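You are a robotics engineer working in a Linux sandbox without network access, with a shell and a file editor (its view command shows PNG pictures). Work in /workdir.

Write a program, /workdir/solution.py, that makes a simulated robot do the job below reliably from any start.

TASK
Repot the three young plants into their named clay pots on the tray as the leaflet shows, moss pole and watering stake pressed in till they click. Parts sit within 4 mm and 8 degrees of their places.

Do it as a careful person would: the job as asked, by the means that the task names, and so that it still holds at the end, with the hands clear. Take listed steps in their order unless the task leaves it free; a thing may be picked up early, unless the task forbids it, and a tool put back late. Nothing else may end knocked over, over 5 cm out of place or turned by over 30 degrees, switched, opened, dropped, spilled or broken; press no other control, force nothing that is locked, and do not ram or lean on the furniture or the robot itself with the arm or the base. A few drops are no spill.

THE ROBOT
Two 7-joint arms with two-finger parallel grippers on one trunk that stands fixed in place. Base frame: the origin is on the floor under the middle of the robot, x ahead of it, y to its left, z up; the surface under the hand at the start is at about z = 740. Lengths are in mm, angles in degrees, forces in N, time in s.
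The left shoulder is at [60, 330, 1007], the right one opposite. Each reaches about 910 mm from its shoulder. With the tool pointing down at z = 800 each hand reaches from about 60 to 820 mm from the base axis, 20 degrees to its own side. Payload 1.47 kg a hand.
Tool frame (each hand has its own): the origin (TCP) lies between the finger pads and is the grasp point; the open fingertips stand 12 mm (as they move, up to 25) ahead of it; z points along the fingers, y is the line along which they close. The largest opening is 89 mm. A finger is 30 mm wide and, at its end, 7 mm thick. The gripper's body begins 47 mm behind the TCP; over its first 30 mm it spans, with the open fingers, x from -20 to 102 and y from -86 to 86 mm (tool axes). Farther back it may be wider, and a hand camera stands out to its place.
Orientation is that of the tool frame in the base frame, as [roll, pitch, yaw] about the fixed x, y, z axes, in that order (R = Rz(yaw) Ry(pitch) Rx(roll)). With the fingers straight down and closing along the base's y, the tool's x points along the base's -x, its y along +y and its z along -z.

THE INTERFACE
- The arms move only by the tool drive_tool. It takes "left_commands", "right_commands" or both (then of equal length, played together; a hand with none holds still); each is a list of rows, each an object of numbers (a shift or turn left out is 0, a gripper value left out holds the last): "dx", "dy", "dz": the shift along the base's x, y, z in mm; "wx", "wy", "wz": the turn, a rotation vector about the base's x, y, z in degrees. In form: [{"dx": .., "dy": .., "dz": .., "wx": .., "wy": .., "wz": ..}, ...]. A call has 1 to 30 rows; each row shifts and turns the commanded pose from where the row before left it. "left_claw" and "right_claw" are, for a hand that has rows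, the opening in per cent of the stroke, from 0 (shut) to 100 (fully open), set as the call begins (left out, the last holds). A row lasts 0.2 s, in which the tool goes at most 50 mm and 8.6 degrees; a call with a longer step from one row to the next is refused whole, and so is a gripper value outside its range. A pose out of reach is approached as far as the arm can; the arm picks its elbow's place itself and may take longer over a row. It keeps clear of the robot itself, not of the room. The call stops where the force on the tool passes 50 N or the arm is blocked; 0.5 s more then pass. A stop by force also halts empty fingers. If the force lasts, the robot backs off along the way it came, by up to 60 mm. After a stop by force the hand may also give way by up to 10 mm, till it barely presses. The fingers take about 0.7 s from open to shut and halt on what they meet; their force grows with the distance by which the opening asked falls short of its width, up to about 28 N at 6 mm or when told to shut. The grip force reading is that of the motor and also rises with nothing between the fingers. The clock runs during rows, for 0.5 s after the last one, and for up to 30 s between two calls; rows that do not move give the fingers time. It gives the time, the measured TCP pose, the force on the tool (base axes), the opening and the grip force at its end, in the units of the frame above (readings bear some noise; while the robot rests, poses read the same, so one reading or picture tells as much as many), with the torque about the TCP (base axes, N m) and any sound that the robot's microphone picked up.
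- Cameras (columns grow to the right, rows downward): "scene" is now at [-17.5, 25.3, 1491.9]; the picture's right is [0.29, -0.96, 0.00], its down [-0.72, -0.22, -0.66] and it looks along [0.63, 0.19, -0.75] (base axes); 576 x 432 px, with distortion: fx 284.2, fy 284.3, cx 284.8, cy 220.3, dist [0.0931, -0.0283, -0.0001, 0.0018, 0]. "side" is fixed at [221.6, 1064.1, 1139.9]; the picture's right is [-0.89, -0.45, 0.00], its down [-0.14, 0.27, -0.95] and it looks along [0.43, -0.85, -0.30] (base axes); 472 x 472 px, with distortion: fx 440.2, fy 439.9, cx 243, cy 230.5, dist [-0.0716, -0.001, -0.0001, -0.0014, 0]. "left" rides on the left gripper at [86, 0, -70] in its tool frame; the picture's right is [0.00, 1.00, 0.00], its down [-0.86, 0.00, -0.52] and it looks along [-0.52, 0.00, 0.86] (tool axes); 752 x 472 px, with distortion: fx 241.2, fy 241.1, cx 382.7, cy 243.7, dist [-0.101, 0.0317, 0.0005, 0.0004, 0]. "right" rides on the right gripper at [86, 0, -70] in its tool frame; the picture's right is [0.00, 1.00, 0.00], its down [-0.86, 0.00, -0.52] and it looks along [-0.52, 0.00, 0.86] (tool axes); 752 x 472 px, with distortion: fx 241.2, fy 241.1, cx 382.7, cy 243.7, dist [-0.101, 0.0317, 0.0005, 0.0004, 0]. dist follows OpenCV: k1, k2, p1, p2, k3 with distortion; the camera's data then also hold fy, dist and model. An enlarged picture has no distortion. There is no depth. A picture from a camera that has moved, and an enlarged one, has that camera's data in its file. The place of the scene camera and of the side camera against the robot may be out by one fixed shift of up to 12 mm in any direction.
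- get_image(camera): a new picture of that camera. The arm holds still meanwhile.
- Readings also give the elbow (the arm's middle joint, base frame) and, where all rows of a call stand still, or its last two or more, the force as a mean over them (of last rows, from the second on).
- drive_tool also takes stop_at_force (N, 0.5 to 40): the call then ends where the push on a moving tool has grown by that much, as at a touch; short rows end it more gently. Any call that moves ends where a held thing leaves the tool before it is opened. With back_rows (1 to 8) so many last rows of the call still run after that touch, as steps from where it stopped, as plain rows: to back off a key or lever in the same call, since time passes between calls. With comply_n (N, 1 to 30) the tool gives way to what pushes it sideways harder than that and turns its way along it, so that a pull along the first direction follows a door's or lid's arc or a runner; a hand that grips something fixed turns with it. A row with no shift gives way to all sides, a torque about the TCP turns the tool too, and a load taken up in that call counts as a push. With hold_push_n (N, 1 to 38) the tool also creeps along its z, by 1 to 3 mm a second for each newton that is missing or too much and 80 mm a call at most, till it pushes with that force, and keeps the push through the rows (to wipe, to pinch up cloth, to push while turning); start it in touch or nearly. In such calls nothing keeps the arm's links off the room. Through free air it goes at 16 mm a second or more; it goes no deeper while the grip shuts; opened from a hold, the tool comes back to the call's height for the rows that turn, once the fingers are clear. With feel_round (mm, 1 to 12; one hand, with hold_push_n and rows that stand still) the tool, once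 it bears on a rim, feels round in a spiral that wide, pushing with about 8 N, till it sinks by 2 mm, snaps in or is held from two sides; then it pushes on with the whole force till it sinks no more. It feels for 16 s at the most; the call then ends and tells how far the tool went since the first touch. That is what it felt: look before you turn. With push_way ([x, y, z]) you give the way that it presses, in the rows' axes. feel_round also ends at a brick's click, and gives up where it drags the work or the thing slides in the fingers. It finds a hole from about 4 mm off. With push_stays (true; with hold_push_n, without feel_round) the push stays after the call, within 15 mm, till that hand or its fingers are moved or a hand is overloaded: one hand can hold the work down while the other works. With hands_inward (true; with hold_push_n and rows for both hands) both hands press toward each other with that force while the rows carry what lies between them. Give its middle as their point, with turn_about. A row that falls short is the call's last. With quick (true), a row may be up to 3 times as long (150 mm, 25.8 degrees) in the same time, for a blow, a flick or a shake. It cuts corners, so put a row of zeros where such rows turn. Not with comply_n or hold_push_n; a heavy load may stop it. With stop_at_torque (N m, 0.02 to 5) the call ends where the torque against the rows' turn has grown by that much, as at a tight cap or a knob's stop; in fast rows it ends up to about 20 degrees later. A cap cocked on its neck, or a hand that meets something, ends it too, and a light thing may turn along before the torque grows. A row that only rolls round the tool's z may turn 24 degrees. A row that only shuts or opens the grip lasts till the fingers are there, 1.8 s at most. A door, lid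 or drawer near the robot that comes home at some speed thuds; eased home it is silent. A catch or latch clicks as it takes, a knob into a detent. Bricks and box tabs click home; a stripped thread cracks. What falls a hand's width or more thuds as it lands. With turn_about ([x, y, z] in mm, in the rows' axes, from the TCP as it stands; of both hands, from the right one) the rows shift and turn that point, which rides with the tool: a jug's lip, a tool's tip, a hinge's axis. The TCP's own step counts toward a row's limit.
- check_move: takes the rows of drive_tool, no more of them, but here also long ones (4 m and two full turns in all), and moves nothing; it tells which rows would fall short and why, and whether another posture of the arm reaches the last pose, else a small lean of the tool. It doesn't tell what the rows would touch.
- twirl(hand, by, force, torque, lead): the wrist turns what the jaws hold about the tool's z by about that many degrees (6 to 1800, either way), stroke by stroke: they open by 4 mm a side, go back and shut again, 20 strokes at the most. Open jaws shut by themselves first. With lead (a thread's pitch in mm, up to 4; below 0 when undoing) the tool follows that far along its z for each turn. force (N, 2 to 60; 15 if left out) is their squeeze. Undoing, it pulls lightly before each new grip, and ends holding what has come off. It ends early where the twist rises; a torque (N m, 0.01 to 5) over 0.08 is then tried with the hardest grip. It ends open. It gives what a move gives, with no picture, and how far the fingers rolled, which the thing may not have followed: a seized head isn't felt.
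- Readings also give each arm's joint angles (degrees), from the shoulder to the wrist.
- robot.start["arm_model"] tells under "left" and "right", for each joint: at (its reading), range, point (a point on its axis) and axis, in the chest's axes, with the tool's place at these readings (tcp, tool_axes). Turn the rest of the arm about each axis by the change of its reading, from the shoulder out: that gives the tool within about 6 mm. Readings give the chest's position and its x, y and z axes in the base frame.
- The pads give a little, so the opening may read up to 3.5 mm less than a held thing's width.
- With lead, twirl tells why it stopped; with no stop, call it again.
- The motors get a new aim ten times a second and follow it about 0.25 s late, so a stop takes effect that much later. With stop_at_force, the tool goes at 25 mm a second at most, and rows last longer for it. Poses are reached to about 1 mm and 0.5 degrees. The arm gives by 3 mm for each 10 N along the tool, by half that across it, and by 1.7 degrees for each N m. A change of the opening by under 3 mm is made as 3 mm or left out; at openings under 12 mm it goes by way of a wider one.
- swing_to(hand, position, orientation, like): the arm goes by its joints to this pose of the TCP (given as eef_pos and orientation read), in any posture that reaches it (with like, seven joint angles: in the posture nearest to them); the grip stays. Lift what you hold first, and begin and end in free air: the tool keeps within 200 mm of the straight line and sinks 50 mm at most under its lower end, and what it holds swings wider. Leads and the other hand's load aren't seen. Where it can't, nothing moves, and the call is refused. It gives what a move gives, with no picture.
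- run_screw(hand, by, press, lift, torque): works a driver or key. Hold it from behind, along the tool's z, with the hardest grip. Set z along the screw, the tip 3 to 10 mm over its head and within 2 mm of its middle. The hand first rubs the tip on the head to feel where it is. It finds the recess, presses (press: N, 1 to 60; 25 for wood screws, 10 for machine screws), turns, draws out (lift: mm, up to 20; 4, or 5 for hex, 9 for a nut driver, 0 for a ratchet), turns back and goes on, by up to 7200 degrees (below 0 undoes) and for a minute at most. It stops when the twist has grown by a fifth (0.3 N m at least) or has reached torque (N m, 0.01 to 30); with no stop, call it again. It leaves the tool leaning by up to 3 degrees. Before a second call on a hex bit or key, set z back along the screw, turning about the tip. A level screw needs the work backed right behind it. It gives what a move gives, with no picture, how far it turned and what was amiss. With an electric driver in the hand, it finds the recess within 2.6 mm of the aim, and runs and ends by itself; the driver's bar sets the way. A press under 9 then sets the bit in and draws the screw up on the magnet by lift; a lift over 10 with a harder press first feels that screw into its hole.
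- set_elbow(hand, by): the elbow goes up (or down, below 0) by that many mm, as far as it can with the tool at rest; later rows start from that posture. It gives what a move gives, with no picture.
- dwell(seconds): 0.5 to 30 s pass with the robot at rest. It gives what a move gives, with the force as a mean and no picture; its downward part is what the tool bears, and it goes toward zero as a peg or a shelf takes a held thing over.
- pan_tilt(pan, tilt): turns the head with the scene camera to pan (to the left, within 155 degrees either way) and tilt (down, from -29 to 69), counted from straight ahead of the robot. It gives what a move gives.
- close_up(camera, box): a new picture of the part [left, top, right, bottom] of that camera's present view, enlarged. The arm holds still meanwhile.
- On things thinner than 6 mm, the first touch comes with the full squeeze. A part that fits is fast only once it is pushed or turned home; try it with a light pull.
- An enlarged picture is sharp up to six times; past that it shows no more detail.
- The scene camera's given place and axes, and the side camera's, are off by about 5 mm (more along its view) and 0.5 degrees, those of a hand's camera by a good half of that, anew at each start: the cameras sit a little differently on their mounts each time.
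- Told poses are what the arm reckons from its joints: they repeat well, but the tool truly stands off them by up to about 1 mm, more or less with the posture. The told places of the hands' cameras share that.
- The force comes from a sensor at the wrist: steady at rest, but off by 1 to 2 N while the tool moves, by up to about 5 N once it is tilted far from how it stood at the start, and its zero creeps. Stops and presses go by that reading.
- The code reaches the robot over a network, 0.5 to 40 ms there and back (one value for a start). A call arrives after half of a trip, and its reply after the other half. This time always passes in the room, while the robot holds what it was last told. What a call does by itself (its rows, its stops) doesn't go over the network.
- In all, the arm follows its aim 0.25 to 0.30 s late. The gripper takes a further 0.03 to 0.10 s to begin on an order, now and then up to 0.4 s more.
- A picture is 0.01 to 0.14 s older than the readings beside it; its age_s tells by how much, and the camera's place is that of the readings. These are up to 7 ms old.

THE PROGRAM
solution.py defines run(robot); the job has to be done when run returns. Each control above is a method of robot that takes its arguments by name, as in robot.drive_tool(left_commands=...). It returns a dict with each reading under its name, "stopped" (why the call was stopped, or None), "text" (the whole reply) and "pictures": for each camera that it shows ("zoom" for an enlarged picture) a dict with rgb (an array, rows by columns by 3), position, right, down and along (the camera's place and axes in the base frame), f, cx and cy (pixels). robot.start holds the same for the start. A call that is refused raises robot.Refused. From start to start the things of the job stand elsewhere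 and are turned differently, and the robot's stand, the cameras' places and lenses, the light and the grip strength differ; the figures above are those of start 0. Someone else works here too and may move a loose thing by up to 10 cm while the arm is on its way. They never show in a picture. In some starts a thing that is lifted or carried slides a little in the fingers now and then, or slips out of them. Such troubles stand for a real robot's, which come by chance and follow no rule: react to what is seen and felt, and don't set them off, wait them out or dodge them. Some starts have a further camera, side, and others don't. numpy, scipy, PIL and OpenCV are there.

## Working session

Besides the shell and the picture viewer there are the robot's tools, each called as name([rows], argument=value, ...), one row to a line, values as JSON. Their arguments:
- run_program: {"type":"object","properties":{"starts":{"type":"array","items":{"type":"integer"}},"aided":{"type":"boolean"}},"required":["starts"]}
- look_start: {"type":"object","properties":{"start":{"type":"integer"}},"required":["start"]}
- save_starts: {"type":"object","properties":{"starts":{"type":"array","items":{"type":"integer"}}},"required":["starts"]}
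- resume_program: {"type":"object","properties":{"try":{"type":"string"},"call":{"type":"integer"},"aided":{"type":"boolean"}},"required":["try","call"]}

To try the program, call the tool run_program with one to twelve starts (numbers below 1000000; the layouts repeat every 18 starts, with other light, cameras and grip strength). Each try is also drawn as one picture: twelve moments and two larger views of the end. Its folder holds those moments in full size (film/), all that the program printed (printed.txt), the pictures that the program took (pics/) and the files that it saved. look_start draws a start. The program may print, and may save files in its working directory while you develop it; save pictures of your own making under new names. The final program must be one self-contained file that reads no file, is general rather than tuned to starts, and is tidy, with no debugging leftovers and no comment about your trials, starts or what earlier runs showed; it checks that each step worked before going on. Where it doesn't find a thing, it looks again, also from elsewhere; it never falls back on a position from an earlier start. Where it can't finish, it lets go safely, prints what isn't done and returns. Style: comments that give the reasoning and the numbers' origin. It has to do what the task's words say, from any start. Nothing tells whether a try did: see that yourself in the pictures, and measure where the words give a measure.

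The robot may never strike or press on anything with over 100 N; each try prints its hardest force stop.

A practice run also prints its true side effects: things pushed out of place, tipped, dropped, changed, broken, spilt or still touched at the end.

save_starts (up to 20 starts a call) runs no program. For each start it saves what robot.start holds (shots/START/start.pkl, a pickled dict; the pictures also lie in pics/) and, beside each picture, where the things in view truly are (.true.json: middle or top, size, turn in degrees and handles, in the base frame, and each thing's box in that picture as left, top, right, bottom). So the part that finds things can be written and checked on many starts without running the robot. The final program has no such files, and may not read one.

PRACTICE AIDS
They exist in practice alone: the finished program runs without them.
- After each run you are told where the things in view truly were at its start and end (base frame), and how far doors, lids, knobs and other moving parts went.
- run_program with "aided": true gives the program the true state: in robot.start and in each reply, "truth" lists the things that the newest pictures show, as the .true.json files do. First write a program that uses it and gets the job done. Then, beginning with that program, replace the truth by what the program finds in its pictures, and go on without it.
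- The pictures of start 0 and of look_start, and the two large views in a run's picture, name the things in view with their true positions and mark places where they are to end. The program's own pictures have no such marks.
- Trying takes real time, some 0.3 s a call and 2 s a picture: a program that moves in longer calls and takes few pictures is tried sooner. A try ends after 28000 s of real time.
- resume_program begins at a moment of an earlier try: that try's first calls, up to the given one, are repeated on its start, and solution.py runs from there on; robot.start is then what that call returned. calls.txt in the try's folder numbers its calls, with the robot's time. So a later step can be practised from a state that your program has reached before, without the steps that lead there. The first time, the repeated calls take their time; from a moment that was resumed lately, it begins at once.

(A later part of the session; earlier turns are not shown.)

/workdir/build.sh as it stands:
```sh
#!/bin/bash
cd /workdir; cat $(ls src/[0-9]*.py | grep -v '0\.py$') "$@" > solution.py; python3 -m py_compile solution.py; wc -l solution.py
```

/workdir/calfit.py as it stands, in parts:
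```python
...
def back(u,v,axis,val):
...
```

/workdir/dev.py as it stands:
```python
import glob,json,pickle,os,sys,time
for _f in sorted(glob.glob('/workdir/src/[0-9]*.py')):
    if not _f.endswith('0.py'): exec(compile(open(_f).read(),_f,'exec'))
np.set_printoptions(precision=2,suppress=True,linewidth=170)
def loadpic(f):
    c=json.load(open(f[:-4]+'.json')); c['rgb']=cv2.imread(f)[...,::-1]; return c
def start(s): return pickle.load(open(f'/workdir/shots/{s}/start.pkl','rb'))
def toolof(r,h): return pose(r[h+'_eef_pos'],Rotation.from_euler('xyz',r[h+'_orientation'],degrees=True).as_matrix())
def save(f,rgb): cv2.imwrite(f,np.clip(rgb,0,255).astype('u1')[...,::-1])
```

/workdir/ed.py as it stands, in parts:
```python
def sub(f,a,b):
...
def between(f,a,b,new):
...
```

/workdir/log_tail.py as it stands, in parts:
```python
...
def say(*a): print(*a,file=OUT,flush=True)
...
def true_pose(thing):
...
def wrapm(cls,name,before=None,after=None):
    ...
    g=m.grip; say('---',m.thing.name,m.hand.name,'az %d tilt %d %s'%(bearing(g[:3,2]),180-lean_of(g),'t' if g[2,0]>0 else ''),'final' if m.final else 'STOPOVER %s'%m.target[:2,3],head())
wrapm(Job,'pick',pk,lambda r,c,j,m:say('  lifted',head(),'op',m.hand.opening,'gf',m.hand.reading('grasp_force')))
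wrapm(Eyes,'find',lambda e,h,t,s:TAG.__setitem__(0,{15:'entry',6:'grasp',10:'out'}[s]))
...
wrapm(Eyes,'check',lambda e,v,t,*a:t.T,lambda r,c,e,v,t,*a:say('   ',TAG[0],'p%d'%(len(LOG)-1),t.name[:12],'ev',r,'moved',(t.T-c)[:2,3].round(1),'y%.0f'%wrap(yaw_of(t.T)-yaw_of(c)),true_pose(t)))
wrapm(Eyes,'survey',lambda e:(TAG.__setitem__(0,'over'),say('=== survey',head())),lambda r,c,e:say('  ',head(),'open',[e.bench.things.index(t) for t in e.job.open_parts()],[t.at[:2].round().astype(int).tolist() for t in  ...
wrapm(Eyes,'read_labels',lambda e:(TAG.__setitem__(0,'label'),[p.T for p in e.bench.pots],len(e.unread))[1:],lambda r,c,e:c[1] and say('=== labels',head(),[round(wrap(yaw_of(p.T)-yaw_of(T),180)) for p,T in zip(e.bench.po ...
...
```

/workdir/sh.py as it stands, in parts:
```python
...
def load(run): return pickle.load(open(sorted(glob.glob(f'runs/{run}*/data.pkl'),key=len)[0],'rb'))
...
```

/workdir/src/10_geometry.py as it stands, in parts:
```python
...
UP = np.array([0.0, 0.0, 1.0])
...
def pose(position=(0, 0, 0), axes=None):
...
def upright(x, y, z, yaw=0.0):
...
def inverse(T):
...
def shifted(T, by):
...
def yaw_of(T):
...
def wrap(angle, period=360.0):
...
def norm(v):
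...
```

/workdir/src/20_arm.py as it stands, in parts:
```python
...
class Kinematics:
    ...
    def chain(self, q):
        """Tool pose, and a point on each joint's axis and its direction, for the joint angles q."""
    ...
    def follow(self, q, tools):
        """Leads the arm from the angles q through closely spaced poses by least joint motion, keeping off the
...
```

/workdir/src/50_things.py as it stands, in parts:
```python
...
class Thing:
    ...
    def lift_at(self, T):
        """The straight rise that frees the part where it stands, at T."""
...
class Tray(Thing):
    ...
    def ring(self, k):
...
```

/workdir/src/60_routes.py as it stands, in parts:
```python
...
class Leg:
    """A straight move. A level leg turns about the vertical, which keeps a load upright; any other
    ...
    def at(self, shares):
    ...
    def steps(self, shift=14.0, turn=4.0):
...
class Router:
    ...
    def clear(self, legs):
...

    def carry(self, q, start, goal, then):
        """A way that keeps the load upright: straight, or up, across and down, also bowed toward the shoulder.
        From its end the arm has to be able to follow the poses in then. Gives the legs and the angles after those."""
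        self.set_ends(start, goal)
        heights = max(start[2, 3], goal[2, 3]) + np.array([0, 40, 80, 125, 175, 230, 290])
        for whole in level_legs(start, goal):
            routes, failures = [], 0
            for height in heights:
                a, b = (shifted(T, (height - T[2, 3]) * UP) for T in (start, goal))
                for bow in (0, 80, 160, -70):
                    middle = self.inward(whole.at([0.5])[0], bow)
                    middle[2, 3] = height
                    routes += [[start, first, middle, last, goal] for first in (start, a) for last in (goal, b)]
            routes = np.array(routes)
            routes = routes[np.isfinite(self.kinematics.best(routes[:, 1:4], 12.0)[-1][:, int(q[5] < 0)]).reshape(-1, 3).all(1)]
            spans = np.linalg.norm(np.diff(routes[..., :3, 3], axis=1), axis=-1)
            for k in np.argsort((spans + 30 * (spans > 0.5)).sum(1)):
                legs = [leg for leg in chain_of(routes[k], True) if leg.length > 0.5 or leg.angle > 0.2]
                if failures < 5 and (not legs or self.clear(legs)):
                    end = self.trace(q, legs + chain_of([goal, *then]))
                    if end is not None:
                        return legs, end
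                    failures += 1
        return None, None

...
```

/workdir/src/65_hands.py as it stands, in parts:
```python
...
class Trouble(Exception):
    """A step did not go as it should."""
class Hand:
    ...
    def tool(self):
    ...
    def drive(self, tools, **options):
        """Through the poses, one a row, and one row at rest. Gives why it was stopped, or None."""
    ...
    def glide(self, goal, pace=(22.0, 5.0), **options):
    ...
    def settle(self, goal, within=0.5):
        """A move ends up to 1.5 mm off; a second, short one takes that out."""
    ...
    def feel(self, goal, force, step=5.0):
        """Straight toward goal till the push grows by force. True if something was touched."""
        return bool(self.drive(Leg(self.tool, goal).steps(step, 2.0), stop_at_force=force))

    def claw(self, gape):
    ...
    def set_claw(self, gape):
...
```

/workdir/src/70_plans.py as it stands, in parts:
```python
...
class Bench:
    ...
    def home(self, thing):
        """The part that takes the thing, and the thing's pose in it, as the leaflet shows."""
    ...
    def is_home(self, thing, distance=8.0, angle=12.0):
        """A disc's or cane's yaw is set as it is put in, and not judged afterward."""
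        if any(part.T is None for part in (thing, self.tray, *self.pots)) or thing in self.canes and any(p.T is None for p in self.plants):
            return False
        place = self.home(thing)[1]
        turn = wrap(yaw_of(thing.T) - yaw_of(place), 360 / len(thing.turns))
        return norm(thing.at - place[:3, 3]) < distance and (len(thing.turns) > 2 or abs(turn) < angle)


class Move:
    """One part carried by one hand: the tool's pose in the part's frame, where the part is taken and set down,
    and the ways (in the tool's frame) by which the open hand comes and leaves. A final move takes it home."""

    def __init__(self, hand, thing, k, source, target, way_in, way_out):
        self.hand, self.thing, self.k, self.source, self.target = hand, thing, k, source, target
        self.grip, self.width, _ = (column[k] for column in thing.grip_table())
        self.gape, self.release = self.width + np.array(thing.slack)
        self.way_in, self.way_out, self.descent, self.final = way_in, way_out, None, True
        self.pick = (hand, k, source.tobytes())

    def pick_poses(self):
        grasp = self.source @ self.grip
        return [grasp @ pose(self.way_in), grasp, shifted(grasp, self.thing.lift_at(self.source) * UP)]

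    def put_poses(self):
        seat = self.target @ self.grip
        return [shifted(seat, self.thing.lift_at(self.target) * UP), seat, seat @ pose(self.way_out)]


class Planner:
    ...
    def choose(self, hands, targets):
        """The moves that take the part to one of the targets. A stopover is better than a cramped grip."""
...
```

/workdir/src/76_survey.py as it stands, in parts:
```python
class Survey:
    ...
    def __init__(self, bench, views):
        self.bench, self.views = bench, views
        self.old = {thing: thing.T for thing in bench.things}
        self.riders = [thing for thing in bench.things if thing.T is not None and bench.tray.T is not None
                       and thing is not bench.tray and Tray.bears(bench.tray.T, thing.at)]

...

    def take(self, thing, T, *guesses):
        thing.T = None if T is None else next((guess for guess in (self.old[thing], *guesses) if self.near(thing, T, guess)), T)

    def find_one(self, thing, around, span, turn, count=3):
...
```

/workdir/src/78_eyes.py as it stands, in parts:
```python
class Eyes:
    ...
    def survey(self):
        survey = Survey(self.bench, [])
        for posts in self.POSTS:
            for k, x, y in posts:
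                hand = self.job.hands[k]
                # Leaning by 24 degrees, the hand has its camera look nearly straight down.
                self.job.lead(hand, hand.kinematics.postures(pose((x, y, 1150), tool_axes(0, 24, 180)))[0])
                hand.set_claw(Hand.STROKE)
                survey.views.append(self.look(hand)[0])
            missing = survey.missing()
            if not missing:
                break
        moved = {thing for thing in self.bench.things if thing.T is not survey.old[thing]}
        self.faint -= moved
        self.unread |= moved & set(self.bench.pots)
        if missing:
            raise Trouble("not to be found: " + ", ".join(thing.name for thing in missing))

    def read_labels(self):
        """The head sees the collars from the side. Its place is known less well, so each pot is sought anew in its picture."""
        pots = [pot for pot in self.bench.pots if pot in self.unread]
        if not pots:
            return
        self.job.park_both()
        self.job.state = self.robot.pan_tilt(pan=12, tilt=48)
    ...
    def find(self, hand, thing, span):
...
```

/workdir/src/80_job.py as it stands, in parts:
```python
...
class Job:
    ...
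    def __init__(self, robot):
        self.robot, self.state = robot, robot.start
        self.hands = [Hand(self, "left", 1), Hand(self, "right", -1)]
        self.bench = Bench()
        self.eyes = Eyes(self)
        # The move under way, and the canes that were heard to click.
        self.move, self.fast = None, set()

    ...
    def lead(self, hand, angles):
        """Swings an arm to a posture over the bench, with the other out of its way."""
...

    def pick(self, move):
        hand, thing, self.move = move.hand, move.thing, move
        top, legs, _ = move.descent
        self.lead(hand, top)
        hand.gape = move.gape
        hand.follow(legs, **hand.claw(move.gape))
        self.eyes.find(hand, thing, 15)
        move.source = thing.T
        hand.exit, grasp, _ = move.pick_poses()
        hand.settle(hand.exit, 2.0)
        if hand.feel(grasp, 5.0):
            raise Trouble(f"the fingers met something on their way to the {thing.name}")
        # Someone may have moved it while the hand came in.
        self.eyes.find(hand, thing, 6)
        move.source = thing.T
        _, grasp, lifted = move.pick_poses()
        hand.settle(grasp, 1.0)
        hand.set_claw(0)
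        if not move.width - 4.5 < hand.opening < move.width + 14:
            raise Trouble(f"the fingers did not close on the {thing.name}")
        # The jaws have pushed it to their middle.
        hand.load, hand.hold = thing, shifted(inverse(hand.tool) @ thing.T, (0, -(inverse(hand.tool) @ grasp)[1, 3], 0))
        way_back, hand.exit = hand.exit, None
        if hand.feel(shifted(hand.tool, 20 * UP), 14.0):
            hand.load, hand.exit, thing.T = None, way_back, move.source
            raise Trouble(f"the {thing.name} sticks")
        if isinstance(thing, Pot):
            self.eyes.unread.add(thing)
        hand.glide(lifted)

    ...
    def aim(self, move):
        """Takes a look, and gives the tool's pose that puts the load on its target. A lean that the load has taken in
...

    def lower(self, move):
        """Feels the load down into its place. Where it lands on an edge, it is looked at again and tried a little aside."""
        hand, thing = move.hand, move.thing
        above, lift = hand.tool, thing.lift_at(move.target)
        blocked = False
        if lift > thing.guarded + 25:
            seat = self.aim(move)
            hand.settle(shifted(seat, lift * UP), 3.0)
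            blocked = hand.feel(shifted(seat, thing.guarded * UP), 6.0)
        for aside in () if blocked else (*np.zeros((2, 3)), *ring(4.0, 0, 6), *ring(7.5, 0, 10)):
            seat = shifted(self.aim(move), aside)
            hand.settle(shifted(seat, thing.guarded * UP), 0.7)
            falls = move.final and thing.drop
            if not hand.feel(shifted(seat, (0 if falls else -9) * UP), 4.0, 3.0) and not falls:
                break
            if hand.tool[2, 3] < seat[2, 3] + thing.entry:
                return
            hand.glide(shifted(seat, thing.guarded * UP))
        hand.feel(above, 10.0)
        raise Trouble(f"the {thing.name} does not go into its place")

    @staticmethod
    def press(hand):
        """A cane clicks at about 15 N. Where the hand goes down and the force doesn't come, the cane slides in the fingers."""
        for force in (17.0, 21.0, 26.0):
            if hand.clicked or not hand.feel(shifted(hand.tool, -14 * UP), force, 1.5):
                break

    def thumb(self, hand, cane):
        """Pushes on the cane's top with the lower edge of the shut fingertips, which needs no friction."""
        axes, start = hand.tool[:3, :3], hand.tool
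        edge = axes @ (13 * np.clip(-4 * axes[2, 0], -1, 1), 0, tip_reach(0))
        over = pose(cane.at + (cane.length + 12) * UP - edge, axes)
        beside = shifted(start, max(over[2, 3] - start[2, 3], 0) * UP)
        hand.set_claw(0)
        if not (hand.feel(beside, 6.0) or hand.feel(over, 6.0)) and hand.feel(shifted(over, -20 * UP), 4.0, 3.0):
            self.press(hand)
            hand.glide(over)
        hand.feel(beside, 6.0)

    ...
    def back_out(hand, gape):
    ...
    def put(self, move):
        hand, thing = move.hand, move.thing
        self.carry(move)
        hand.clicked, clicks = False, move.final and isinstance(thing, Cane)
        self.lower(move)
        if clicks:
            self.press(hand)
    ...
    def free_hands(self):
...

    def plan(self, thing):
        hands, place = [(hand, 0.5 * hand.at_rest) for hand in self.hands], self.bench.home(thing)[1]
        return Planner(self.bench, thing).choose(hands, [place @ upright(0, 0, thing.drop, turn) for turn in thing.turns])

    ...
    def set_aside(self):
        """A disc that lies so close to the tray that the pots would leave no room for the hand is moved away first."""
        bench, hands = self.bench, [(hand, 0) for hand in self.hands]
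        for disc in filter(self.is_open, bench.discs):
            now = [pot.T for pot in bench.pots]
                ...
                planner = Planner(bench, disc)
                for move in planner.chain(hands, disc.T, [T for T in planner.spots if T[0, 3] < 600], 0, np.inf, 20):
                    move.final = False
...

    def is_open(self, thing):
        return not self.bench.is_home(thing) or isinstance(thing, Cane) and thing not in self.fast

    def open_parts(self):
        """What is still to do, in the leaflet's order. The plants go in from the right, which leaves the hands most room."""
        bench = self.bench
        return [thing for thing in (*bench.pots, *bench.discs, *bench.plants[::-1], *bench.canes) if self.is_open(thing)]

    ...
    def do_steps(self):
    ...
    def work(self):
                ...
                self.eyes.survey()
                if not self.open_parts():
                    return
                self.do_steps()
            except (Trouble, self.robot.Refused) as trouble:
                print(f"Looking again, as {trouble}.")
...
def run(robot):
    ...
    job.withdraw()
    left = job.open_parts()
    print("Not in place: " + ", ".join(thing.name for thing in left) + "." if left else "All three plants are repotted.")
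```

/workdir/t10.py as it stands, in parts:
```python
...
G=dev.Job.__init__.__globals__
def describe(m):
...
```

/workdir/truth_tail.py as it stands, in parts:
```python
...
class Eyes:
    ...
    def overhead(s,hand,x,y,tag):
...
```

```bash
cd /workdir && ls runs | tail -8; cat runs/027_start14/log.txt | cut -c1-170 | tail -90
```

```text
024_start25
024_start26
025_start1
026_start6
027_start1
027_start14
027_start28
027_start6
--- money tree left az 45 tilt 74 t final c181 t338
    entry p47 money tree ev 253 moved [ 1.8 -0.5] y1 err [1 0 0] y1
    grasp p48 money tree ev 174 moved [-1.2 -0.3] y-1 err [-1  0  0] y0
  lifted c195 t361 op 18.0 gf 28.1
    near p49 cream pot ev 0 moved [0. 0.] y0 err [0 2 0] y0
    near p49 tray ev 0 moved [0. 0.] y0 err [-1  2  0] y0
    load  err [ 0 -1  1] y0
    near p50 cream pot ev 0 moved [0. 0.] y0 err [0 2 0] y0
    near p50 tray ev 0 moved [0. 0.] y0 err [-1  2  0] y0
    load SLID [-2.  -1.9 -3.8] [ 0.2 -1.3  0.8] err [-1  4 -1] y0
    feel 4.0 stop short [ 0.7 -1.4  8. ] F [-1.2  0.6  0.7] c202
    out p51 money tree ev 231 moved [-0.3 -1.6] y0 err [0 1 0] y1
--- monstera right az -40 tilt 60 t STOPOVER [420. 310.] c205 t381
    entry p52 monstera ev 354 moved [-0.8 -7.4] y-2 err [1 0 0] y-2
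    grasp p53 monstera ev 277 moved [-0.3 -0.2] y1 err [1 0 0] y-1
  lifted c218 t434 op 32.9 gf 27.9
    load SLID [0.6 1.9 0.9] [-4.2  0.5  0.9] err [3 0 0] y-2
    feel 4.0 stop short [0.7 1.  8.8] F [-0.6 -0.6  0. ] c223
    out p55 monstera ev 383 moved [-1.3 -1.1] y0 err [0 1 0] y-2
--- monstera left az -40 tilt 60 t STOPOVER [420. 310.] c228 t454
    entry p56 monstera ev 376 moved [0.5 0.5] y0 err [1 1 0] y-1
    grasp p57 monstera ev 278 moved [-0.2 -0.5] y0 err [1 1 0] y-1
  lifted c241 t480 op 34.1 gf 27.8
    load SLID [-5.4  6.1  7.3] [-0.   2.1 -2.8] err [2 9 6] y1 TILT 4
    feel 4.0 stop short [ 0.8  0.5 11.6] F [-0.2  0.  -0.1] c246
    out p59 monstera ev 374 moved [ 2.2 -0.6] y0 err [-1  1  0] y0
--- monstera left az 44 tilt 85 t final c251 t495
    entry p60 monstera ev 265 moved [0.  0.5] y-0 err [-1  2  0] y-1
    grasp p61 monstera ev 152 moved [ 0.3 -1.3] y2 err [0 1 0] y1
  lifted c262 t515 op 32.4 gf 28.0
    near p62 terracotta p ev 0 moved [0. 0.] y0 err [1 0 0] y-1
    near p62 tray ev 36 moved [-0.5 -2.8] y0 err [-1 -1  0] y1
    load SLID [-0.3  7.8  0.7] [-1.7  0.1 -3.2] err [-6 -7  1] y-1 TILT 3
    near p63 terracotta p ev 0 moved [0. 0.] y0 err [1 0 0] y-1
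    near p63 tray ev 50 moved [-0.2  1.6] y-0 err [-2  1  0] y0
    load  err [-1 -2 -2] y-1
    feel 4.0 stop short [0.  0.1 7. ] F [-0.9  1.4  1.4] c268
    out p64 monstera ev 227 moved [-2.2  2.4] y0 err [-3  0  0] y-1
--- monstera left az 44 tilt 85 t final c273 t535
    entry p65 monstera ev 232 moved [0.1 0.2] y-0 err [-3  0  0] y-2
    grasp p66 monstera ev 121 moved [ 2.2 -1. ] y2 err [-1 -1  0] y0
  lifted c283 t551 op 32.9 gf 28.0
    near p67 terracotta p ev 0 moved [0. 0.] y0 err [1 0 0] y-1
    near p67 tray ev 36 moved [-0.2  0. ] y0 err [-2  1  0] y0
    load  err [-3 -1  0] y0
    near p68 terracotta p ev 0 moved [0. 0.] y0 err [1 0 0] y-1
    near p68 tray ev 43 moved [0.2 0.1] y-0 err [-2  1  0] y0
    load  err [-2  0  0] y0
    feel 4.0 stop short [ 0.6 -0.7  8.6] F [-1.4  0.6  0.7] c290
    out p69 monstera ev 235 moved [-2.1  1.5] y-1 err [-3  0  0] y-1
--- moss pole left az -45 tilt 45  final c293 t566
    entry p70 moss pole ev 93 moved [-6.9  0. ] y-0 err [-5  4  0] y0
    grasp p71 moss pole ev 93 moved [ 5.  -4.5] y0 err [0 0 0] y0
  lifted c305 t587 op 24.5 gf 28.0
    near p72 monstera ev 0 moved [0. 0.] y0 err [-3  0  0] y-1
    near p72 tray ev 0 moved [0. 0.] y0 err [-2  1  0] y0
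    load SLID [ 3.1 -0.9  5.5] [ 0.1  0.  -0.1] err [ 1 -1 -6] y0
    near p73 monstera ev 64 moved [0.3 1.5] y3 err [-3  2  0] y2
    load  err [ 1 -1 -6] y0
    feel 4.0 stop short [ 0.8 -0.3  4.1] F [-1.   0.5  2.3] c313
   HEARD ['heard: snap'] 314
    feel 17.0 free short [ 1.8 -1.  12. ] F [-0.2  0.3 14.5] c314
    out p74 moss pole ev 44 moved [-8.7  2. ] y-0 err [-2  0  0] y0
--- watering stake left az -45 tilt 15 t final c319 t616
    entry p75 watering sta ev 79 moved [-1.2 -3.5] y0 err [1 0 0] y0
    grasp p76 watering sta ev 85 moved [-0.5 -0.2] y-0 err [0 0 0] y0
  lifted c330 t634 op 27.6 gf 27.3
    near p77 elephant ear ev 235 moved [1.5 0.6] y0 err [2 2 0] y0
    load  err [-1  1  1] y0 TILT 3
    near p78 elephant ear ev 209 moved [-0.4  0. ] y-0 err [1 2 0] y-1
    load  err [-1  1  1] y0 TILT 3
    feel 4.0 stop short [-0.  -0.5 36.4] F [-0.9  0.2 -0.7] c336
    near p79 elephant ear ev 236 moved [ 0.9 -0.3] y-2 err [1 1 0] y0
    load  err [-1  2  1] y0 TILT 4
    feel 4.0 stop short [-0.1  0.3 36.2] F [-0.9  0.3 -0.3] c340
    near p80 elephant ear ev 213 moved [ 1.2 -0.2] y-1 err [1 1 0] y0
    load  err [-1  3  0] y0 TILT 3
    feel 4.0 stop short [-0.6 -0.  40.3] F [-0.8  0.5  1. ] c345
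    near p81 elephant ear ev 172 moved [ 0.2 -0.2] y0 err [1 1 0] y0
    load  err [-1  1  1] y0 TILT 3
    feel 4.0 stop short [-0.4 -0.2 39.9] F [-0.7  0.2  0.5] c349
    near p82 elephant ear ev 220 moved [0.1 0.2] y-1 err [1 1 0] y0
    load  err [-1  2  0] y0 TILT 3
    feel 4.0 stop short [ 0.2  0.  10. ] F [-0.8  0.   0.8] c353
   HEARD ['heard: snap'] 354
    feel 17.0 free short [ 1.2 -0.7 12.3] F [-2.5  0.8 14. ] c354
    out p83 watering sta ev 80 moved [ 1.9 -1.7] y0 err [1 1 0] y0
=== survey c357 t671
   c368 t687 open [] [[730, 228], [667, -114], [544, 48], [740, 363], [731, 230], [722, 94], [740, 365], [731, 233], [722, 96], [739, 365], [731, 227], [726, 94], [759, 3
END c369 t702 cpu 124
```

```bash
cd /workdir && for s in 1 6 28; do echo == $s; grep -n -E "feel (17|21|26)|HEARD|TROUBLE|^--- (moss|water)" runs/027_start$s/log.txt | cut -c1-140 | head -30; done
```

```text
== 1
108:--- moss pole left az -59 tilt 45  final c255 t479
118:   HEARD ['heard: snap'] 277
119:    feel 17.0 free short [ 0.3 -0.3 11.8] F [-0.6  0.4 11. ] c277
121:--- watering stake left az -14 tilt 30  final c282 t528
130:    feel 17.0 free short [ 0.5  0.  13.7] F [-3.   1.8 12.8] c302
134:    feel 17.0 free short [ 1.3 -1.3 13.2] F [-1.1  0.  11.5] c312
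135:!!! TROUBLE the left arm fell short c313 t581
138:--- watering stake right az -30 tilt 30  final c324 t597
147:    feel 17.0 free short [ 1.3  1.3 13.2] F [-2.1 -0.7 14. ] c341
150:    feel 17.0 free short [ 0.7  0.6 13.2] F [ 0.1  0.2 14.2] c349
151:!!! TROUBLE the right arm fell short c350 t653
154:--- watering stake right az -45 tilt 30  final c363 t673
163:    feel 17.0 free short [ 1.1  1.1 13.4] F [-1.3 -0.7 13.3] c382
166:    feel 17.0 free short [ 1.4  0.7 13.3] F [ 0.1  0.  14.1] c392
167:!!! TROUBLE the right arm fell short c393 t732
170:--- watering stake right az -59 tilt 30  final c406 t753
179:    feel 17.0 free short [ 1.5  0.5 13.2] F [-1.8 -0.3 14. ] c424
183:    feel 17.0 free short [ 1.4  1.5 13.1] F [-0.7 -0.2 14.7] c434
184:!!! TROUBLE the right arm fell short c435 t809
== 6
119:!!! TROUBLE no free way to carry the monstera c272 t512
144:--- moss pole left az -45 tilt 45  final c333 t636
154:    feel 17.0 free short [ 1.1  0.  13.2] F [-1.5  0.5 13.9] c355
157:    feel 17.0 free short [ 1.3  1.1 13.2] F [ 0.1  0.3 14.1] c363
158:!!! TROUBLE the left arm fell short c364 t695
161:--- moss pole left az 14 tilt 45  final c375 t713
171:    feel 17.0 free short [ 0.6 -0.8 13. ] F [-1.  -0.8 12.8] c395
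174:    feel 17.0 free short [ 1.4 -1.4 13.1] F [-0.1 -0.7 13. ] c403
175:!!! TROUBLE the left arm fell short c404 t778
178:--- moss pole left az -30 tilt 45  final c415 t796
188:    feel 17.0 free short [ 0.9  0.3 13.1] F [-1.9  0.3 13.1] c435
191:    feel 17.0 free short [ 1.2  0.6 13.1] F [-0.2  0.4 12.4] c443
192:!!! TROUBLE the left arm fell short c444 t864
== 28
121:--- moss pole left az -45 tilt 45  final c281 t543
131:    feel 17.0 free short [ 0.7 -0.4 13.2] F [-0.6 -0.3 14.1] c303
134:    feel 17.0 free short [ 0.9  0.4 13.1] F [ 0.2  0.3 14.1] c313
135:!!! TROUBLE the left arm fell short c314 t604
138:--- moss pole left az 14 tilt 45  final c325 t623
148:    feel 17.0 free short [ 1.4 -0.8 13.3] F [-0.7  0.6 13.7] c343
151:    feel 17.0 free short [ 0.9 -2.1 13.1] F [-0.5 -0.3 14.1] c351
152:!!! TROUBLE the left arm fell short c352 t686
155:--- moss pole left az -59 tilt 45  final c363 t702
165:    feel 17.0 free short [ 0.8  0.4 13. ] F [-0.9 -0.1 14.5] c383
168:    feel 17.0 free short [ 0.  -0.3 13.4] F [ 0.3  0.  14.5] c391
169:!!! TROUBLE the left arm fell short c392 t772
```

```bash
cd /workdir && cat t10.py fake.py | cut -c1-220; cat ed.py
```

```text
from fake import *
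import dev
G=dev.Job.__init__.__globals__
def describe(m):
    z=m.grip[:3,2]; return '%s%d/%d'%(m.hand.name[0].upper(),round(bearing(z)),round(np.degrees(np.arccos(-z[2]))))
class FakeSurvey:
    def __init__(s,b,v): s.b=b; s.views=v; s.old={t:t.T for t in b.things}
    def missing(s):
        if s.b.tray.T is None: fill(s.b,truth(N))
        return []
G['Survey']=FakeSurvey
Eyes.look=lambda s,h:(None,None); Eyes.find=Eyes.watch=lambda *a:None
def rl(s):
    if s.unread: s.job.park_both(); s.unread.clear()
Eyes.read_labels=rl
Hand.opening=property(lambda h:h.gape if h.gape else h.rig.move.width)
_feel=Hand.feel
def feel(h,goal,force,step=5.):
    if step<=3 and h.load is not None:
        if step==3 and not h.load.drop*h.rig.move.final: goal=shifted(goal,9*UP)
        if step==3: _feel(h,goal,force,step)
        else: h.clicked=True
        return True
    return _feel(h,goal,force,step)
Hand.feel=feel
_put=Job.put
def put(s,move):
    t=move.thing; print(' ',t.name[:4],describe(move),'' if move.final else 'STOP',end=';'); _put(s,move)
Job.put=put
if __name__=='__main__':
  for N in map(int,sys.argv[1:]):
    print('start',N,end=''); T0=time.process_time(); f=Fake(N); run(f); print('   cpu',round(time.process_time()-T0),'t',round(f.t),flush=True)
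from dev import *
from lay import truth
class Refused(Exception): pass
LEAF=None
class Fake:
    Refused=Refused
    def __init__(s,n):
        s.start=start(n); s.st={k:v for k,v in s.start.items() if k!='pictures'}; s.t=0
        s.kin={h:Kinematics(s.start['arm_model'][h],np.array(s.start['chest position'])) for h in('left','right')}
    def drive_tool(s,**k):
        for h in s.kin:
            if h+'_commands' not in k: continue
            T=toolof(s.st,h); q=np.array(s.st[h+'_joint angles']); assert 1<=len(k[h+'_commands'])<=30
            for r in k[h+'_commands']:
                d=np.array([r.get(a,0) for a in('dx','dy','dz','wx','wy','wz')]); assert norm(d[:3])<=50 and norm(d[3:])<=8.6,d
                N=pose(T[:3,3]+d[:3],Rotation.from_rotvec(d[3:],degrees=True).as_matrix()@T[:3,:3]); s.t+=max(.2,norm(d[:3])/25 if 'stop_at_force' in k else 0)
                tr=s.kin[h].follow(q,Leg(T,N).steps())
                if tr is None: print('   FAKE: fell short'); break
                q=tr[0][-1]; T=N; s.st[h+'_elbow']=tr[1][-1]
            s.st[h+'_eef_pos']=T[:3,3]; s.st[h+'_orientation']=Rotation.from_matrix(T[:3,:3]).as_euler('xyz',degrees=True); s.st[h+'_joint angles']=q
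            if h+'_claw' in k: s.st[h+'_opening']=k[h+'_claw']*.888
        s.t+=.5; s.st['stopped']=None; s.st['text']='heard: snap'; s.st['t']=s.t; return dict(s.st)
def fill(b,tr):
    g=lambda n:[t for t in tr if n in t['name']]
    P=lambda t,yaw=None:upright(*t['centre'][:2],t['foot_top_z'][0],t['yaw'] if yaw is None else yaw)
    t=g('tray')[0]; b.tray.T=P(t,wrap(t['yaw']+90,180)-90)
    for p in b.pots: p.T=P(g(p.name.split()[0]+' windowsill')[0])
    for d,t in zip(b.discs,g('disc')): d.T=P(t)
    for p in b.plants:
        t=g(p.name)[0]; p.T=P(t)@pose((0,9.2,0))
    b.pack.T=upright(*b.plants[1].at[:2],740,yaw_of(b.plants[1].T))
    pole,stake=b.canes; pole.T=P(g('pole')[0]); stake.T=P(g('stake')[0]); b.block.T=upright(*(pole.at+stake.at)[:2]/2,740,bearing(pole.at-stake.at))
    Ts=sorted((d.T for d in b.discs),key=lambda T:-T[1,3])
    for d,T in zip(b.discs,Ts): d.T=T
    b.leaflet.T=upright(LEAF[0],LEAF[1],740,LEAF[2]) if LEAF else upright(b.tray.at[0]+105,b.tray.at[1]+150,740,-90)
def _swing(s,hand,position,orientation,like):
    s.st[hand+'_eef_pos']=np.array(position); s.st[hand+'_orientation']=np.array(orientation); s.st[hand+'_joint angles']=np.array(like); s.t+=3; s.st['t']=s.t; s.st['stopped']=None; return dict(s.st)
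Fake.swing_to=_swing
Fake.pan_tilt=lambda s,**k:dict(s.st)
def sub(f,a,b):
    import glob
    f=glob.glob(f'/workdir/src/{f}*.py')[0] if f.isdigit() else f
    s=open(f).read(); assert a in s,(f,a); open(f,'w').write(s.replace(a,b,1))
def between(f,a,b,new):
    import glob
    f=glob.glob(f'/workdir/src/{f}*.py')[0] if f.isdigit() else f
    s=open(f).read(); i=s.index(a); j=s.index(b,i) if b else len(s); open(f,'w').write(s[:i]+new+s[j:])
```

```bash
cd /workdir && cat > t51.py <<'E'
import pickle,numpy as np
for s in (1,14):
    C=pickle.load(open(f'runs/027_start{s}/data.pkl','rb'))['calls']
    last=None; out=[]
    for i,c in enumerate(C):
        if c['name']=='drive_tool' and c['args'].get('stop_at_force')==14:
            h=c['hand'][0]; h={'l':'left','r':'right'}[h]
            out.append((round(c[h+'_eef_pos'][2]-last[h+'_eef_pos'][2],1),c[h+'_contact_force'][2]))
        if 'left_eef_pos' in c: last=c
    print(out)
C=pickle.load(open(f'runs/027_start1/data.pkl','rb'))['calls']
for i in range(299,314):
    c=C[i]
    if 'left_eef_pos' in c: print(i+1,c['args'],c['left_eef_pos'],c['left_contact_force'],c['left_opening'],c['stopped'])
E
python3 t51.py | cut -c1-400
```

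```text
[(19.9, -3.4), (19.6, -2.9), (19.8, -3.3), (20.6, -0.8), (19.8, -0.8), (19.4, 0.1), (20.3, -3.5), (19.6, -1.8), (19.5, -3.3), (20.7, -1.6), (19.9, -2.7), (20.0, -1.6), (19.4, -1.3), (20.6, 0.0), (19.2, -0.1), (18.5, -0.1)]
[(19.7, -3.0), (19.6, -2.8), (19.7, -3.3), (19.7, -0.1), (20.4, 0.0), (19.4, -0.3), (20.0, -1.4), (19.9, -2.4), (19.5, -1.8), (19.3, -2.5), (19.7, -1.0), (20.0, -2.0), (19.7, -0.9), (19.2, 0.2), (19.9, -0.4)]
300 {} [725.2, -49.7, 956.7] [-1.2, -0.2, -1.1] 27.5 None
301 {'stop_at_force': 4.0} [725.6, -49.4, 914.9] [-1.1, 0.0, -0.4] 27.5 stopped in row 18 (left hand): the force on the tool changed by as much as was asked; the commanded pose now lies on the row's line, as far along as the tool got
302 {'stop_at_force': 17.0} [726.1, -49.4, 914.6] [-3.0, 1.8, 12.8] 27.5 None
303 {'left_claw': 42.22972972972973} [725.6, -49.5, 914.5] [-1.2, 0.1, -0.7] 37.1 None
304 {'stop_at_force': 4.0} [724.2, -49.1, 906.6] [-1.3, -0.4, 0.2] 37.1 stopped in row 2 (left hand): the force on the tool changed by as much as was asked; the commanded pose now lies on the row's line, as far along as the tool got
305 {'left_claw': 47.2972972972973} [724.9, -49.0, 906.8] [-1.0, -0.1, -0.5] 41.9 None
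306 {'stop_at_force': 8.0} [688.2, -44.1, 967.3] [-0.9, 0.5, -0.9] 42.2 None
308 {'left_claw': 0.0} [688.3, -44.1, 967.3] [-0.9, 0.4, -0.8] 0.0 None
309 {'stop_at_force': 6.0} [688.3, -44.1, 967.3] [-0.9, 0.4, -0.8] 0.0 None
310 {'stop_at_force': 6.0} [726.5, -51.1, 960.4] [-0.9, -0.5, -0.8] 0.0 None
311 {'stop_at_force': 4.0} [727.7, -50.5, 951.5] [-1.0, -0.1, 0.0] 0.0 stopped in row 7 (left hand): the force on the tool changed by as much as was asked; the commanded pose now lies on the row's line, as far along as the tool got
312 {'stop_at_force': 17.0} [729.0, -51.8, 950.7] [-1.1, 0.0, 11.5] 0.0 None
313 {} [725.6, -49.6, 951.4] [-0.2, -0.2, 3.7] 0.0 None
314 {} [664.6, -14.5, 1126.0] [-0.6, -0.1, -0.9] 0.0 None
```

```bash
cd /workdir && cp -r src src_old5 && cat > e4.py <<'E'
from ed import *
sub('65','''        return bool(self.drive(Leg(self.tool, goal).steps(step, 2.0), stop_at_force=force))
''','''        if self.drive(Leg(self.tool, goal).steps(step, 2.0), stop_at_force=force):
            return True
        # Against less force the springy arm just stays behind its aim, which then has to be taken back.
        lag = (goal - self.tool)[:3, 3]
        if norm(lag) > 3.5:
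            self.drive(Leg(self.tool, shifted(self.tool, -lag)).steps())
        return norm(lag) > 3.5
''')
between('80','''    def pick(self, move):''','''    def carry(''','''    def grasp(self, move):
        """Shuts the fingers on the part where it stands. Gives the pose from which it would be carried off."""
        hand, thing, self.move = move.hand, move.thing, move
        top, legs, _ = move.descent
        self.lead(hand, top)
        hand.gape = move.gape
        hand.follow(legs, **hand.claw(move.gape))
        self.eyes.find(hand, thing, 15)
        move.source = thing.T
        hand.exit, grasp, _ = move.pick_poses()
        hand.settle(hand.exit, 2.0)
        if hand.feel(grasp, 5.0):
            raise Trouble(f"the fingers met something on their way to the {thing.name}")
        # Someone may have moved it while the hand came in.
        self.eyes.find(hand, thing, 6)
        move.source = thing.T
        hand.settle(move.pick_poses()[1], 1.0)
        hand.set_claw(0)
        if not move.width - 4.5 < hand.opening < move.width + 14:
            raise Trouble(f"the fingers did not close on the {thing.name}")

    def pick(self, move):
        self.grasp(move)
        hand, thing, (_, grasp, lifted) = move.hand, move.thing, move.pick_poses()
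        # The jaws have pushed it to their middle.
        hand.load, hand.hold = thing, shifted(inverse(hand.tool) @ thing.T, (0, -(inverse(hand.tool) @ grasp)[1, 3], 0))
        way_back, hand.exit = hand.exit, None
        if hand.feel(shifted(hand.tool, (thing.guarded + 4) * UP), 14.0):
            hand.feel(grasp, 4.0)
            hand.load, hand.exit, thing.T = None, way_back, move.source
            raise Trouble(f"the {thing.name} sticks")
        if isinstance(thing, Pot):
            self.eyes.unread.add(thing)
        hand.glide(lifted)

''')
sub('80','''        """Shuts the fingers on the part where it stands. Gives the pose from which it would be carried off."""
''','')
between('80','''    def lower(self, move):''','''    def thumb(''','''    def lower(self, move):
        """Feels the load down into its place; True if it got there. Where it lands on an edge, it is looked at again
        and tried a little aside."""
        hand, thing = move.hand, move.thing
        above, lift = hand.tool, thing.lift_at(move.target)
        blocked = False
        if lift > thing.guarded + 25:
            seat = self.aim(move)
            hand.settle(shifted(seat, lift * UP), 3.0)
            blocked = hand.feel(shifted(seat, thing.guarded * UP), 6.0)
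        for aside in () if blocked else (*np.zeros((2, 3)), *ring(4.0, 0, 6), *ring(7.5, 0, 10)):
            seat = shifted(self.aim(move), aside)
            hand.settle(shifted(seat, thing.guarded * UP), 0.7)
            falls = move.final and thing.drop
            if not hand.feel(shifted(seat, (0 if falls else -9) * UP), 4.0, 3.0) and not falls:
                break
            if hand.tool[2, 3] < seat[2, 3] + thing.entry:
                return True
            hand.glide(shifted(seat, thing.guarded * UP))
        hand.feel(above, 10.0)
        return False

    @staticmethod
    def press(hand):
        """A cane clicks at 11 to 17 N, and the arm gives by about 1 mm a newton. Where the hand sinks without a click,
        the cane slides in the fingers."""
        height = hand.tool[2, 3]
        for force in (18.0, 22.0, 26.0):
            if not hand.clicked and hand.tool[2, 3] > height - 8:
                hand.feel(shifted(hand.tool, -(force + 8) * UP), force, 1.5)

''')
sub('80','''        self.lower(move)
        if clicks:''','''        if not (self.lower(move) or self.lower(move)):
            raise Trouble(f"the {thing.name} does not go into its place")
        if clicks:''')
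between('80','''    def is_open(self, thing):''','''    def open_parts''','''    def straighten(self, plant):
        """A cane that goes in a little off turns its plant. The plant is turned back where it stands, by that cane."""
        self.turned.append(plant)
        handle = self.bench.cane_in(plant) or plant
        turn = upright(*plant.at, -self.bench.skew(plant)) @ pose(-plant.at)
        for move in Planner(self.bench, handle).chain(self.ready_hands(), handle.T, [turn @ handle.T], 0, np.inf, 20):
            self.grasp(move)
            move.hand.feel(turn @ move.hand.tool, 8.0, 1.0)
            for thing in {plant, handle}:
                thing.T = turn @ thing.T
            move.hand.exit = move.hand.tool @ pose(move.way_out)
            self.back_out(move.hand, move.release)

    def is_open(self, thing):
        """A plant with a cane in it is not taken out again for its yaw."""
        angle = 180.0 if self.bench.cane_in(thing) else 12.0
        return not self.bench.is_home(thing, angle=angle) or isinstance(thing, Cane) and thing not in self.fast

''')
sub('80','''    def plan(self, thing):
        hands, place = [(hand, 0.5 * hand.at_rest) for hand in self.hands], self.bench.home(thing)[1]
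        return Planner(self.bench, thing).choose(hands, [place''','''    def ready_hands(self):
        """Each hand with the small cost of calling it back from its rest."""
        return [(hand, 0.5 * hand.at_rest) for hand in self.hands]

    def plan(self, thing):
        place = self.bench.home(thing)[1]
        return Planner(self.bench, thing).choose(self.ready_hands(), [place''')
sub('80','''        bench, hands = self.bench, [(hand, 0) for hand in self.hands]
''','''        bench = self.bench
''')
sub('80','''planner.chain(hands, disc.T,''','''planner.chain(self.ready_hands(), disc.T,''')
sub('80','''                if not self.open_parts():
                    return
                self.do_steps()
''','''                if self.open_parts():
                    self.do_steps()
                    continue
                # From overhead a plant's yaw is seen to within 3 degrees.
                askew = [plant for plant in self.bench.plants if abs(self.bench.skew(plant)) > 4.5 and self.turned.count(plant) < 2]
                if not askew:
                    return
                for plant in askew:
                    self.straighten(plant)
''')
sub('80','''        # The move under way, and the canes that were heard to click.
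        self.move, self.fast = None, set()''','''        # The move under way, the canes that were heard to click, and an entry for each time a plant was turned.
        self.move, self.fast, self.turned = None, set(), []''')
sub('80','''    left = job.open_parts()
''','''    left = job.open_parts() or [plant for plant in job.bench.plants if abs(job.bench.skew(plant)) > 8]
''')
between('70','''        place = self.home(thing)[1]
        turn =''','''

class Move''','''        return norm(thing.at - self.home(thing)[1][:3, 3]) < distance and (len(thing.turns) > 2 or abs(self.skew(thing)) <= angle)

    def skew(self, thing):
        return wrap(yaw_of(thing.T) - yaw_of(self.home(thing)[1]), 360 / len(thing.turns))

    def cane_in(self, plant):
        return next((cane for cane in self.canes if self.is_home(cane) and self.home(cane)[0] is plant), None)
''')
sub('76','''        self.old = {thing: thing.T for thing in bench.things}
''','''        self.old, self.seen = {thing: thing.T for thing in bench.things}, {}
''')
sub('76','''    def take(self, thing, T, *guesses):
''','''    def take(self, thing, T, *guesses):
        self.seen[thing] = T
''')
sub('78','''            raise Trouble("not to be found: " + ", ".join(thing.name for thing in missing))
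''','''            raise Trouble("not to be found: " + ", ".join(thing.name for thing in missing))
        # In their pots the plants stand apart, and their yaws show best from overhead. A cane goes round with its plant.
        for plant in self.bench.plants:
            if self.bench.is_home(plant, angle=180):
                cane, plant.T = self.bench.cane_in(plant), upright(*plant.at, yaw_of(survey.seen[plant]))
                if cane:
                    cane.T = self.bench.home(cane)[1]
''')
E
python3 e4.py && ./build.sh && cat dev.py | head -20
```

```text
2092 solution.py
import glob,json,pickle,os,sys,time
for _f in sorted(glob.glob('/workdir/src/[0-9]*.py')):
    if not _f.endswith('0.py'): exec(compile(open(_f).read(),_f,'exec'))
np.set_printoptions(precision=2,suppress=True,linewidth=170)
def loadpic(f):
    c=json.load(open(f[:-4]+'.json')); c['rgb']=cv2.imread(f)[...,::-1]; return c
def start(s): return pickle.load(open(f'/workdir/shots/{s}/start.pkl','rb'))
def toolof(r,h): return pose(r[h+'_eef_pos'],Rotation.from_euler('xyz',r[h+'_orientation'],degrees=True).as_matrix())
def save(f,rgb): cv2.imwrite(f,np.clip(rgb,0,255).astype('u1')[...,::-1])
```

```bash
cd /workdir && python3 - <<'E'
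from ed import *
sub('t10.py','''        return []
G[''','''        s.seen={t:t.T for t in s.b.things}
        if s.b.is_home(s.b.canes[1]) and not DONE:
            DONE.append(1)
            for p in s.b.plants: s.seen[p]=p.T@upright(0,0,0,7)
        return []
DONE=[]
_g=Job.straighten
def st(s,p):
    _g(s,p); print(' turn',p.name[:4],describe(s.move) if abs(s.bench.skew(p))<1 else 'FAILED',end=';')
Job.straighten=st
G[''')
sub('t10.py',"print('start',N,end='');","DONE.clear(); print('start',N,end='');")
E
(python3 t10.py 0 1 2 3 4 5 6 7 8 > o10a.txt 2>&1 &) ; (python3 t10.py 9 10 11 12 13 14 15 16 17 > o10b.txt 2>&1 &) ; sleep 240; cat o10a.txt o10b.txt | cut -c1-520
```

```text
start 0  terr L0/10 ;  crea L30/10 ;  slat L135/10 ;  drai L0/8 ;  drai L30/8 ;  drai L0/8 ;  elep L-81/30 ;  mone R15/75 STOP;  mone L45/75 ;  mons R45/75 STOP;  mons L-90/45 STOP;  mons L45/85 ;  moss L120/45 ;  wate L0/15 ; turn mons L120/45; turn mone L60/85; turn elep L-60/15;All three plants are repotted.
   cpu 67 t 548
start 1  terr L75/10 ;  crea L-60/10 ;  slat R165/10 ;  drai L0/8 ;  drai L0/16 ;  drai R180/16 ;  elep L-81/60 ;  mone R-90/40 STOP;  mone L45/75 ;  mons R-40/60 STOP;  mons L-40/60 STOP;  mons L2/84 ;  moss L30/45 ;  wate R75/30 ; turn mons L45/45; turn mone L60/85; turn elep L-30/30;All three plants are repotted.
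   cpu 96 t 579
start 2  terr L0/10 ;  crea L30/10 ;  slat L123/18 ;  drai L0/0 ;  drai L0/8 ;  drai L180/8 ;  elep L-81/30 ;  mone R-15/60 STOP;  mone L45/75 ;  mons R45/85 STOP;  mons L-90/45 STOP;  mons L45/85 ;  moss L45/45 ;  wate L30/15 ; turn mons L45/45; turn mone L60/85; turn elep L-60/15;All three plants are repotted.
   cpu 60 t 542
start 9  terr L165/10 ;  crea L135/10 ;  slat L-75/10 ;  drai L180/8 ;  drai L120/8 ;  drai L-90/16 ;  elep L-81/30 ;  mone L-30/60 STOP;  mone L45/75 ;  mons R45/75 STOP;  mons L45/85 ;  moss L15/45 ;  wate L-15/15 ; turn mons L60/45; turn mone L60/85; turn elep L-15/75;All three plants are repotted.
   cpu 66 t 503
start 10  terr L105/10 ;  crea L30/10 ;  slat L135/10 ;  drai L0/0 ;  drai L180/8 ;  drai L0/16 ;  elep L-21/72 STOP;  elep L-81/30 ;  mone R15/75 STOP;  mone L45/75 ;  mons R45/75 STOP;  mons L-90/45 STOP;  mons L45/85 ;  moss L45/45 ;  wate L30/15 ; turn mons L120/45; turn mone L60/85; turn elep L-60/15;All three plants are repotted.
   cpu 71 t 578
start 11  terr L-165/10 ;  crea L105/10 ;  slat L-105/10 ;  drai L180/8 ;  drai L150/16 ;  drai R0/16 ;  elep L-21/72 STOP;  elep L-81/60 ;  mone L0/60 ;  mons R45/85 STOP;  mons L-90/45 STOP;  mons L45/85 ;  moss L15/45 ;  wate R60/30 ; turn mons L105/45; turn mone L60/85; turn elep L-30/30;All three plants are repotted.
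   cpu 96 t 560
```

```bash
cd /workdir && python3 - <<'E'
from ed import *
sub('log_tail.py',"wrapm(Job,'pick',pk,lambda","wrapm(Job,'grasp',pk)\nwrapm(Job,'straighten',lambda j,p:say('### straighten',p.name,round(j.bench.skew(p),1),true_pose(p)),lambda r,c,j,p:say('### after',round(j.bench.skew(p),1)))\nwrapm(Job,'pick',None,lambda")
sub('log_tail.py',"[t.at[:2].round().astype(int).tolist() for t in e.bench.things]))","'skew',[round(e.bench.skew(p),1) for p in e.bench.plants],[true_pose(p) for p in e.bench.plants],[t.at[:2].round().astype(int).tolist() for t in e.bench.things]))")
open('twist_tail.py','w').write('''
_work=Job.work
def work(j):
    _work(j)
    if j.open_parts(): return
    say('######## EXPERIMENT')
    for p,a in zip(j.bench.plants,(9,-8,-9)):
        c=j.bench.cane_in(p); p.T=p.T@upright(0,0,0,a)
        try: j.straighten(p)
        except Trouble: j.free_hands()
        p.T=p.T@upright(0,0,0,-a)
    j.turned.clear(); _work(j)
Job.work=work
''')
E
sleep 420; cat o10a.txt o10b.txt | cut -c1-520 | tail -n +1 | grep -v "^   cpu" | sed 's/terr.*elep L-81/.../' 
```

```text
start 0  .../30 ;  mone R15/75 STOP;  mone L45/75 ;  mons R45/75 STOP;  mons L-90/45 STOP;  mons L45/85 ;  moss L120/45 ;  wate L0/15 ; turn mons L120/45; turn mone L60/85; turn elep L-60/15;All three plants are repotted.
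start 1  .../60 ;  mone R-90/40 STOP;  mone L45/75 ;  mons R-40/60 STOP;  mons L-40/60 STOP;  mons L2/84 ;  moss L30/45 ;  wate R75/30 ; turn mons L45/45; turn mone L60/85; turn elep L-30/30;All three plants are repotted.
start 2  .../30 ;  mone R-15/60 STOP;  mone L45/75 ;  mons R45/85 STOP;  mons L-90/45 STOP;  mons L45/85 ;  moss L45/45 ;  wate L30/15 ; turn mons L45/45; turn mone L60/85; turn elep L-60/15;All three plants are repotted.
start 3  .../60 ;  mone R45/75 STOP;  mone L45/75 ;  mons R45/75 STOP;  mons L-90/45 STOP;  mons L45/85 ;  moss L45/45 ;  wate R75/30 ; turn mons L60/45; turn mone L60/85; turn elep L-30/30;All three plants are repotted.
start 4  .../60 ;  mone L-90/40 STOP;  mone L45/75 ;  mons R45/85 STOP;  mons L-40/60 STOP;  mons L45/85 ;  moss L30/45 ;  wate L75/30 ; turn mons L45/45; turn mone L60/85; turn elep L-30/30;All three plants are repotted.
start 5  .../30 ;  mone L0/75 STOP;  mone L45/75 ;  mons R45/75 STOP;  mons L-90/45 STOP;  mons L45/85 ;  moss L165/45 ;  wate L45/15 ; turn mons L120/45; turn mone L60/85; turn elep L-60/15;All three plants are repotted.
start 6  drai L-120/55 STOP;  .../60 ;  mone L-60/40 STOP;  mone L45/75 ;  mons R45/75 STOP;  mons L45/85 ;  moss L45/45 ;  wate R60/30 ; turn mons L45/45; turn mone L60/85; turn elep L-30/30;All three plants are repotted.
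start 7  .../30 ;  mone R-60/40 STOP;  mone L105/85 ;  mons R45/75 STOP;  mons L-90/45 STOP;  mons L45/85 ;  moss L30/45 ;  wate R60/30 ; turn mons L105/45; turn mone L60/85; turn elep L-30/30;All three plants are repotted.
start 9  .../30 ;  mone L-30/60 STOP;  mone L45/75 ;  mons R45/75 STOP;  mons L45/85 ;  moss L15/45 ;  wate L-15/15 ; turn mons L60/45; turn mone L60/85; turn elep L-15/75;All three plants are repotted.
start 10  .../30 ;  mone R15/75 STOP;  mone L45/75 ;  mons R45/75 STOP;  mons L-90/45 STOP;  mons L45/85 ;  moss L45/45 ;  wate L30/15 ; turn mons L120/45; turn mone L60/85; turn elep L-60/15;All three plants are repotted.
start 11  .../60 ;  mone L0/60 ;  mons R45/85 STOP;  mons L-90/45 STOP;  mons L45/85 ;  moss L15/45 ;  wate R60/30 ; turn mons L105/45; turn mone L60/85; turn elep L-30/30;All three plants are repotted.
start 12  .../30 ;  mone R0/75 STOP;  mone L45/75 ;  mons R45/75 STOP;  mons L45/75 STOP;  mons L2/84 ;  moss L45/45 ;  wate L30/15 ; turn mons L120/45; turn mone L60/85; turn elep L-30/30;All three plants are repotted.
start 13  .../60 ;  mone R0/75 STOP;  mone L45/75 ;  mons R45/75 STOP;  mons R177/80 STOP;  mons L45/85 ;  moss L30/45 ;  wate L15/15 ; turn mons L60/45; turn mone L60/85; turn elep L-15/75;All three plants are repotted.
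start 14  .../60 ;  mone R-60/40 STOP;  mone L45/75 ;  mons R-40/60 STOP;  mons L-40/60 STOP;  mons L45/85 ;  moss L45/45 ;  wate L15/15 ; turn mons L120/45; turn mone L60/85; turn elep L-60/15;All three plants are repotted.
start 15  .../30 ;  mone L0/75 STOP;  mone L45/75 ;  mons R45/75 STOP;  mons L45/85 ;  moss L45/45 ;  wate L15/15 ; turn mons L120/45; turn mone L60/85; turn elep L-60/15;All three plants are repotted.
```

```bash
cd /workdir && sleep 100; tail -n 4 o10a.txt o10b.txt | cut -c1-520 | sed 's/terr.*elep L-81/.../'; ./build.sh log_tail.py twist_tail.py
```

```text
==> o10a.txt <==
start 7  .../30 ;  mone R-60/40 STOP;  mone L105/85 ;  mons R45/75 STOP;  mons L-90/45 STOP;  mons L45/85 ;  moss L30/45 ;  wate R60/30 ; turn mons L105/45; turn mone L60/85; turn elep L-30/30;All three plants are repotted.
   cpu 81 t 576
start 8  .../30 ;  mone L0/60 ;  mons R45/85 STOP;  mons L-90/45 STOP;  mons L45/85 ;  moss L90/45 ;  wate L45/30 ; turn mons L60/45; turn mone L60/85; turn elep L-15/75;All three plants are repotted.
   cpu 91 t 529

==> o10b.txt <==
  mons L-40/60 STOP;  mons L2/84 ;  moss L30/45 ;  wate R90/30 ; turn mons L45/45; turn mone L60/85; turn elep L-30/30;All three plants are repotted.
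   cpu 90 t 599
start 17  .../30 ;  mone L-75/40 STOP;  mone L0/75 ;  mons R45/75 STOP;  mons L-90/45 STOP;  mons L45/85 ;  moss L45/45 ;  wate R120/30 ; turn mons L105/45; turn mone L60/85; turn elep L-30/30;All three plants are repotted.
   cpu 67 t 555
2170 solution.py
```

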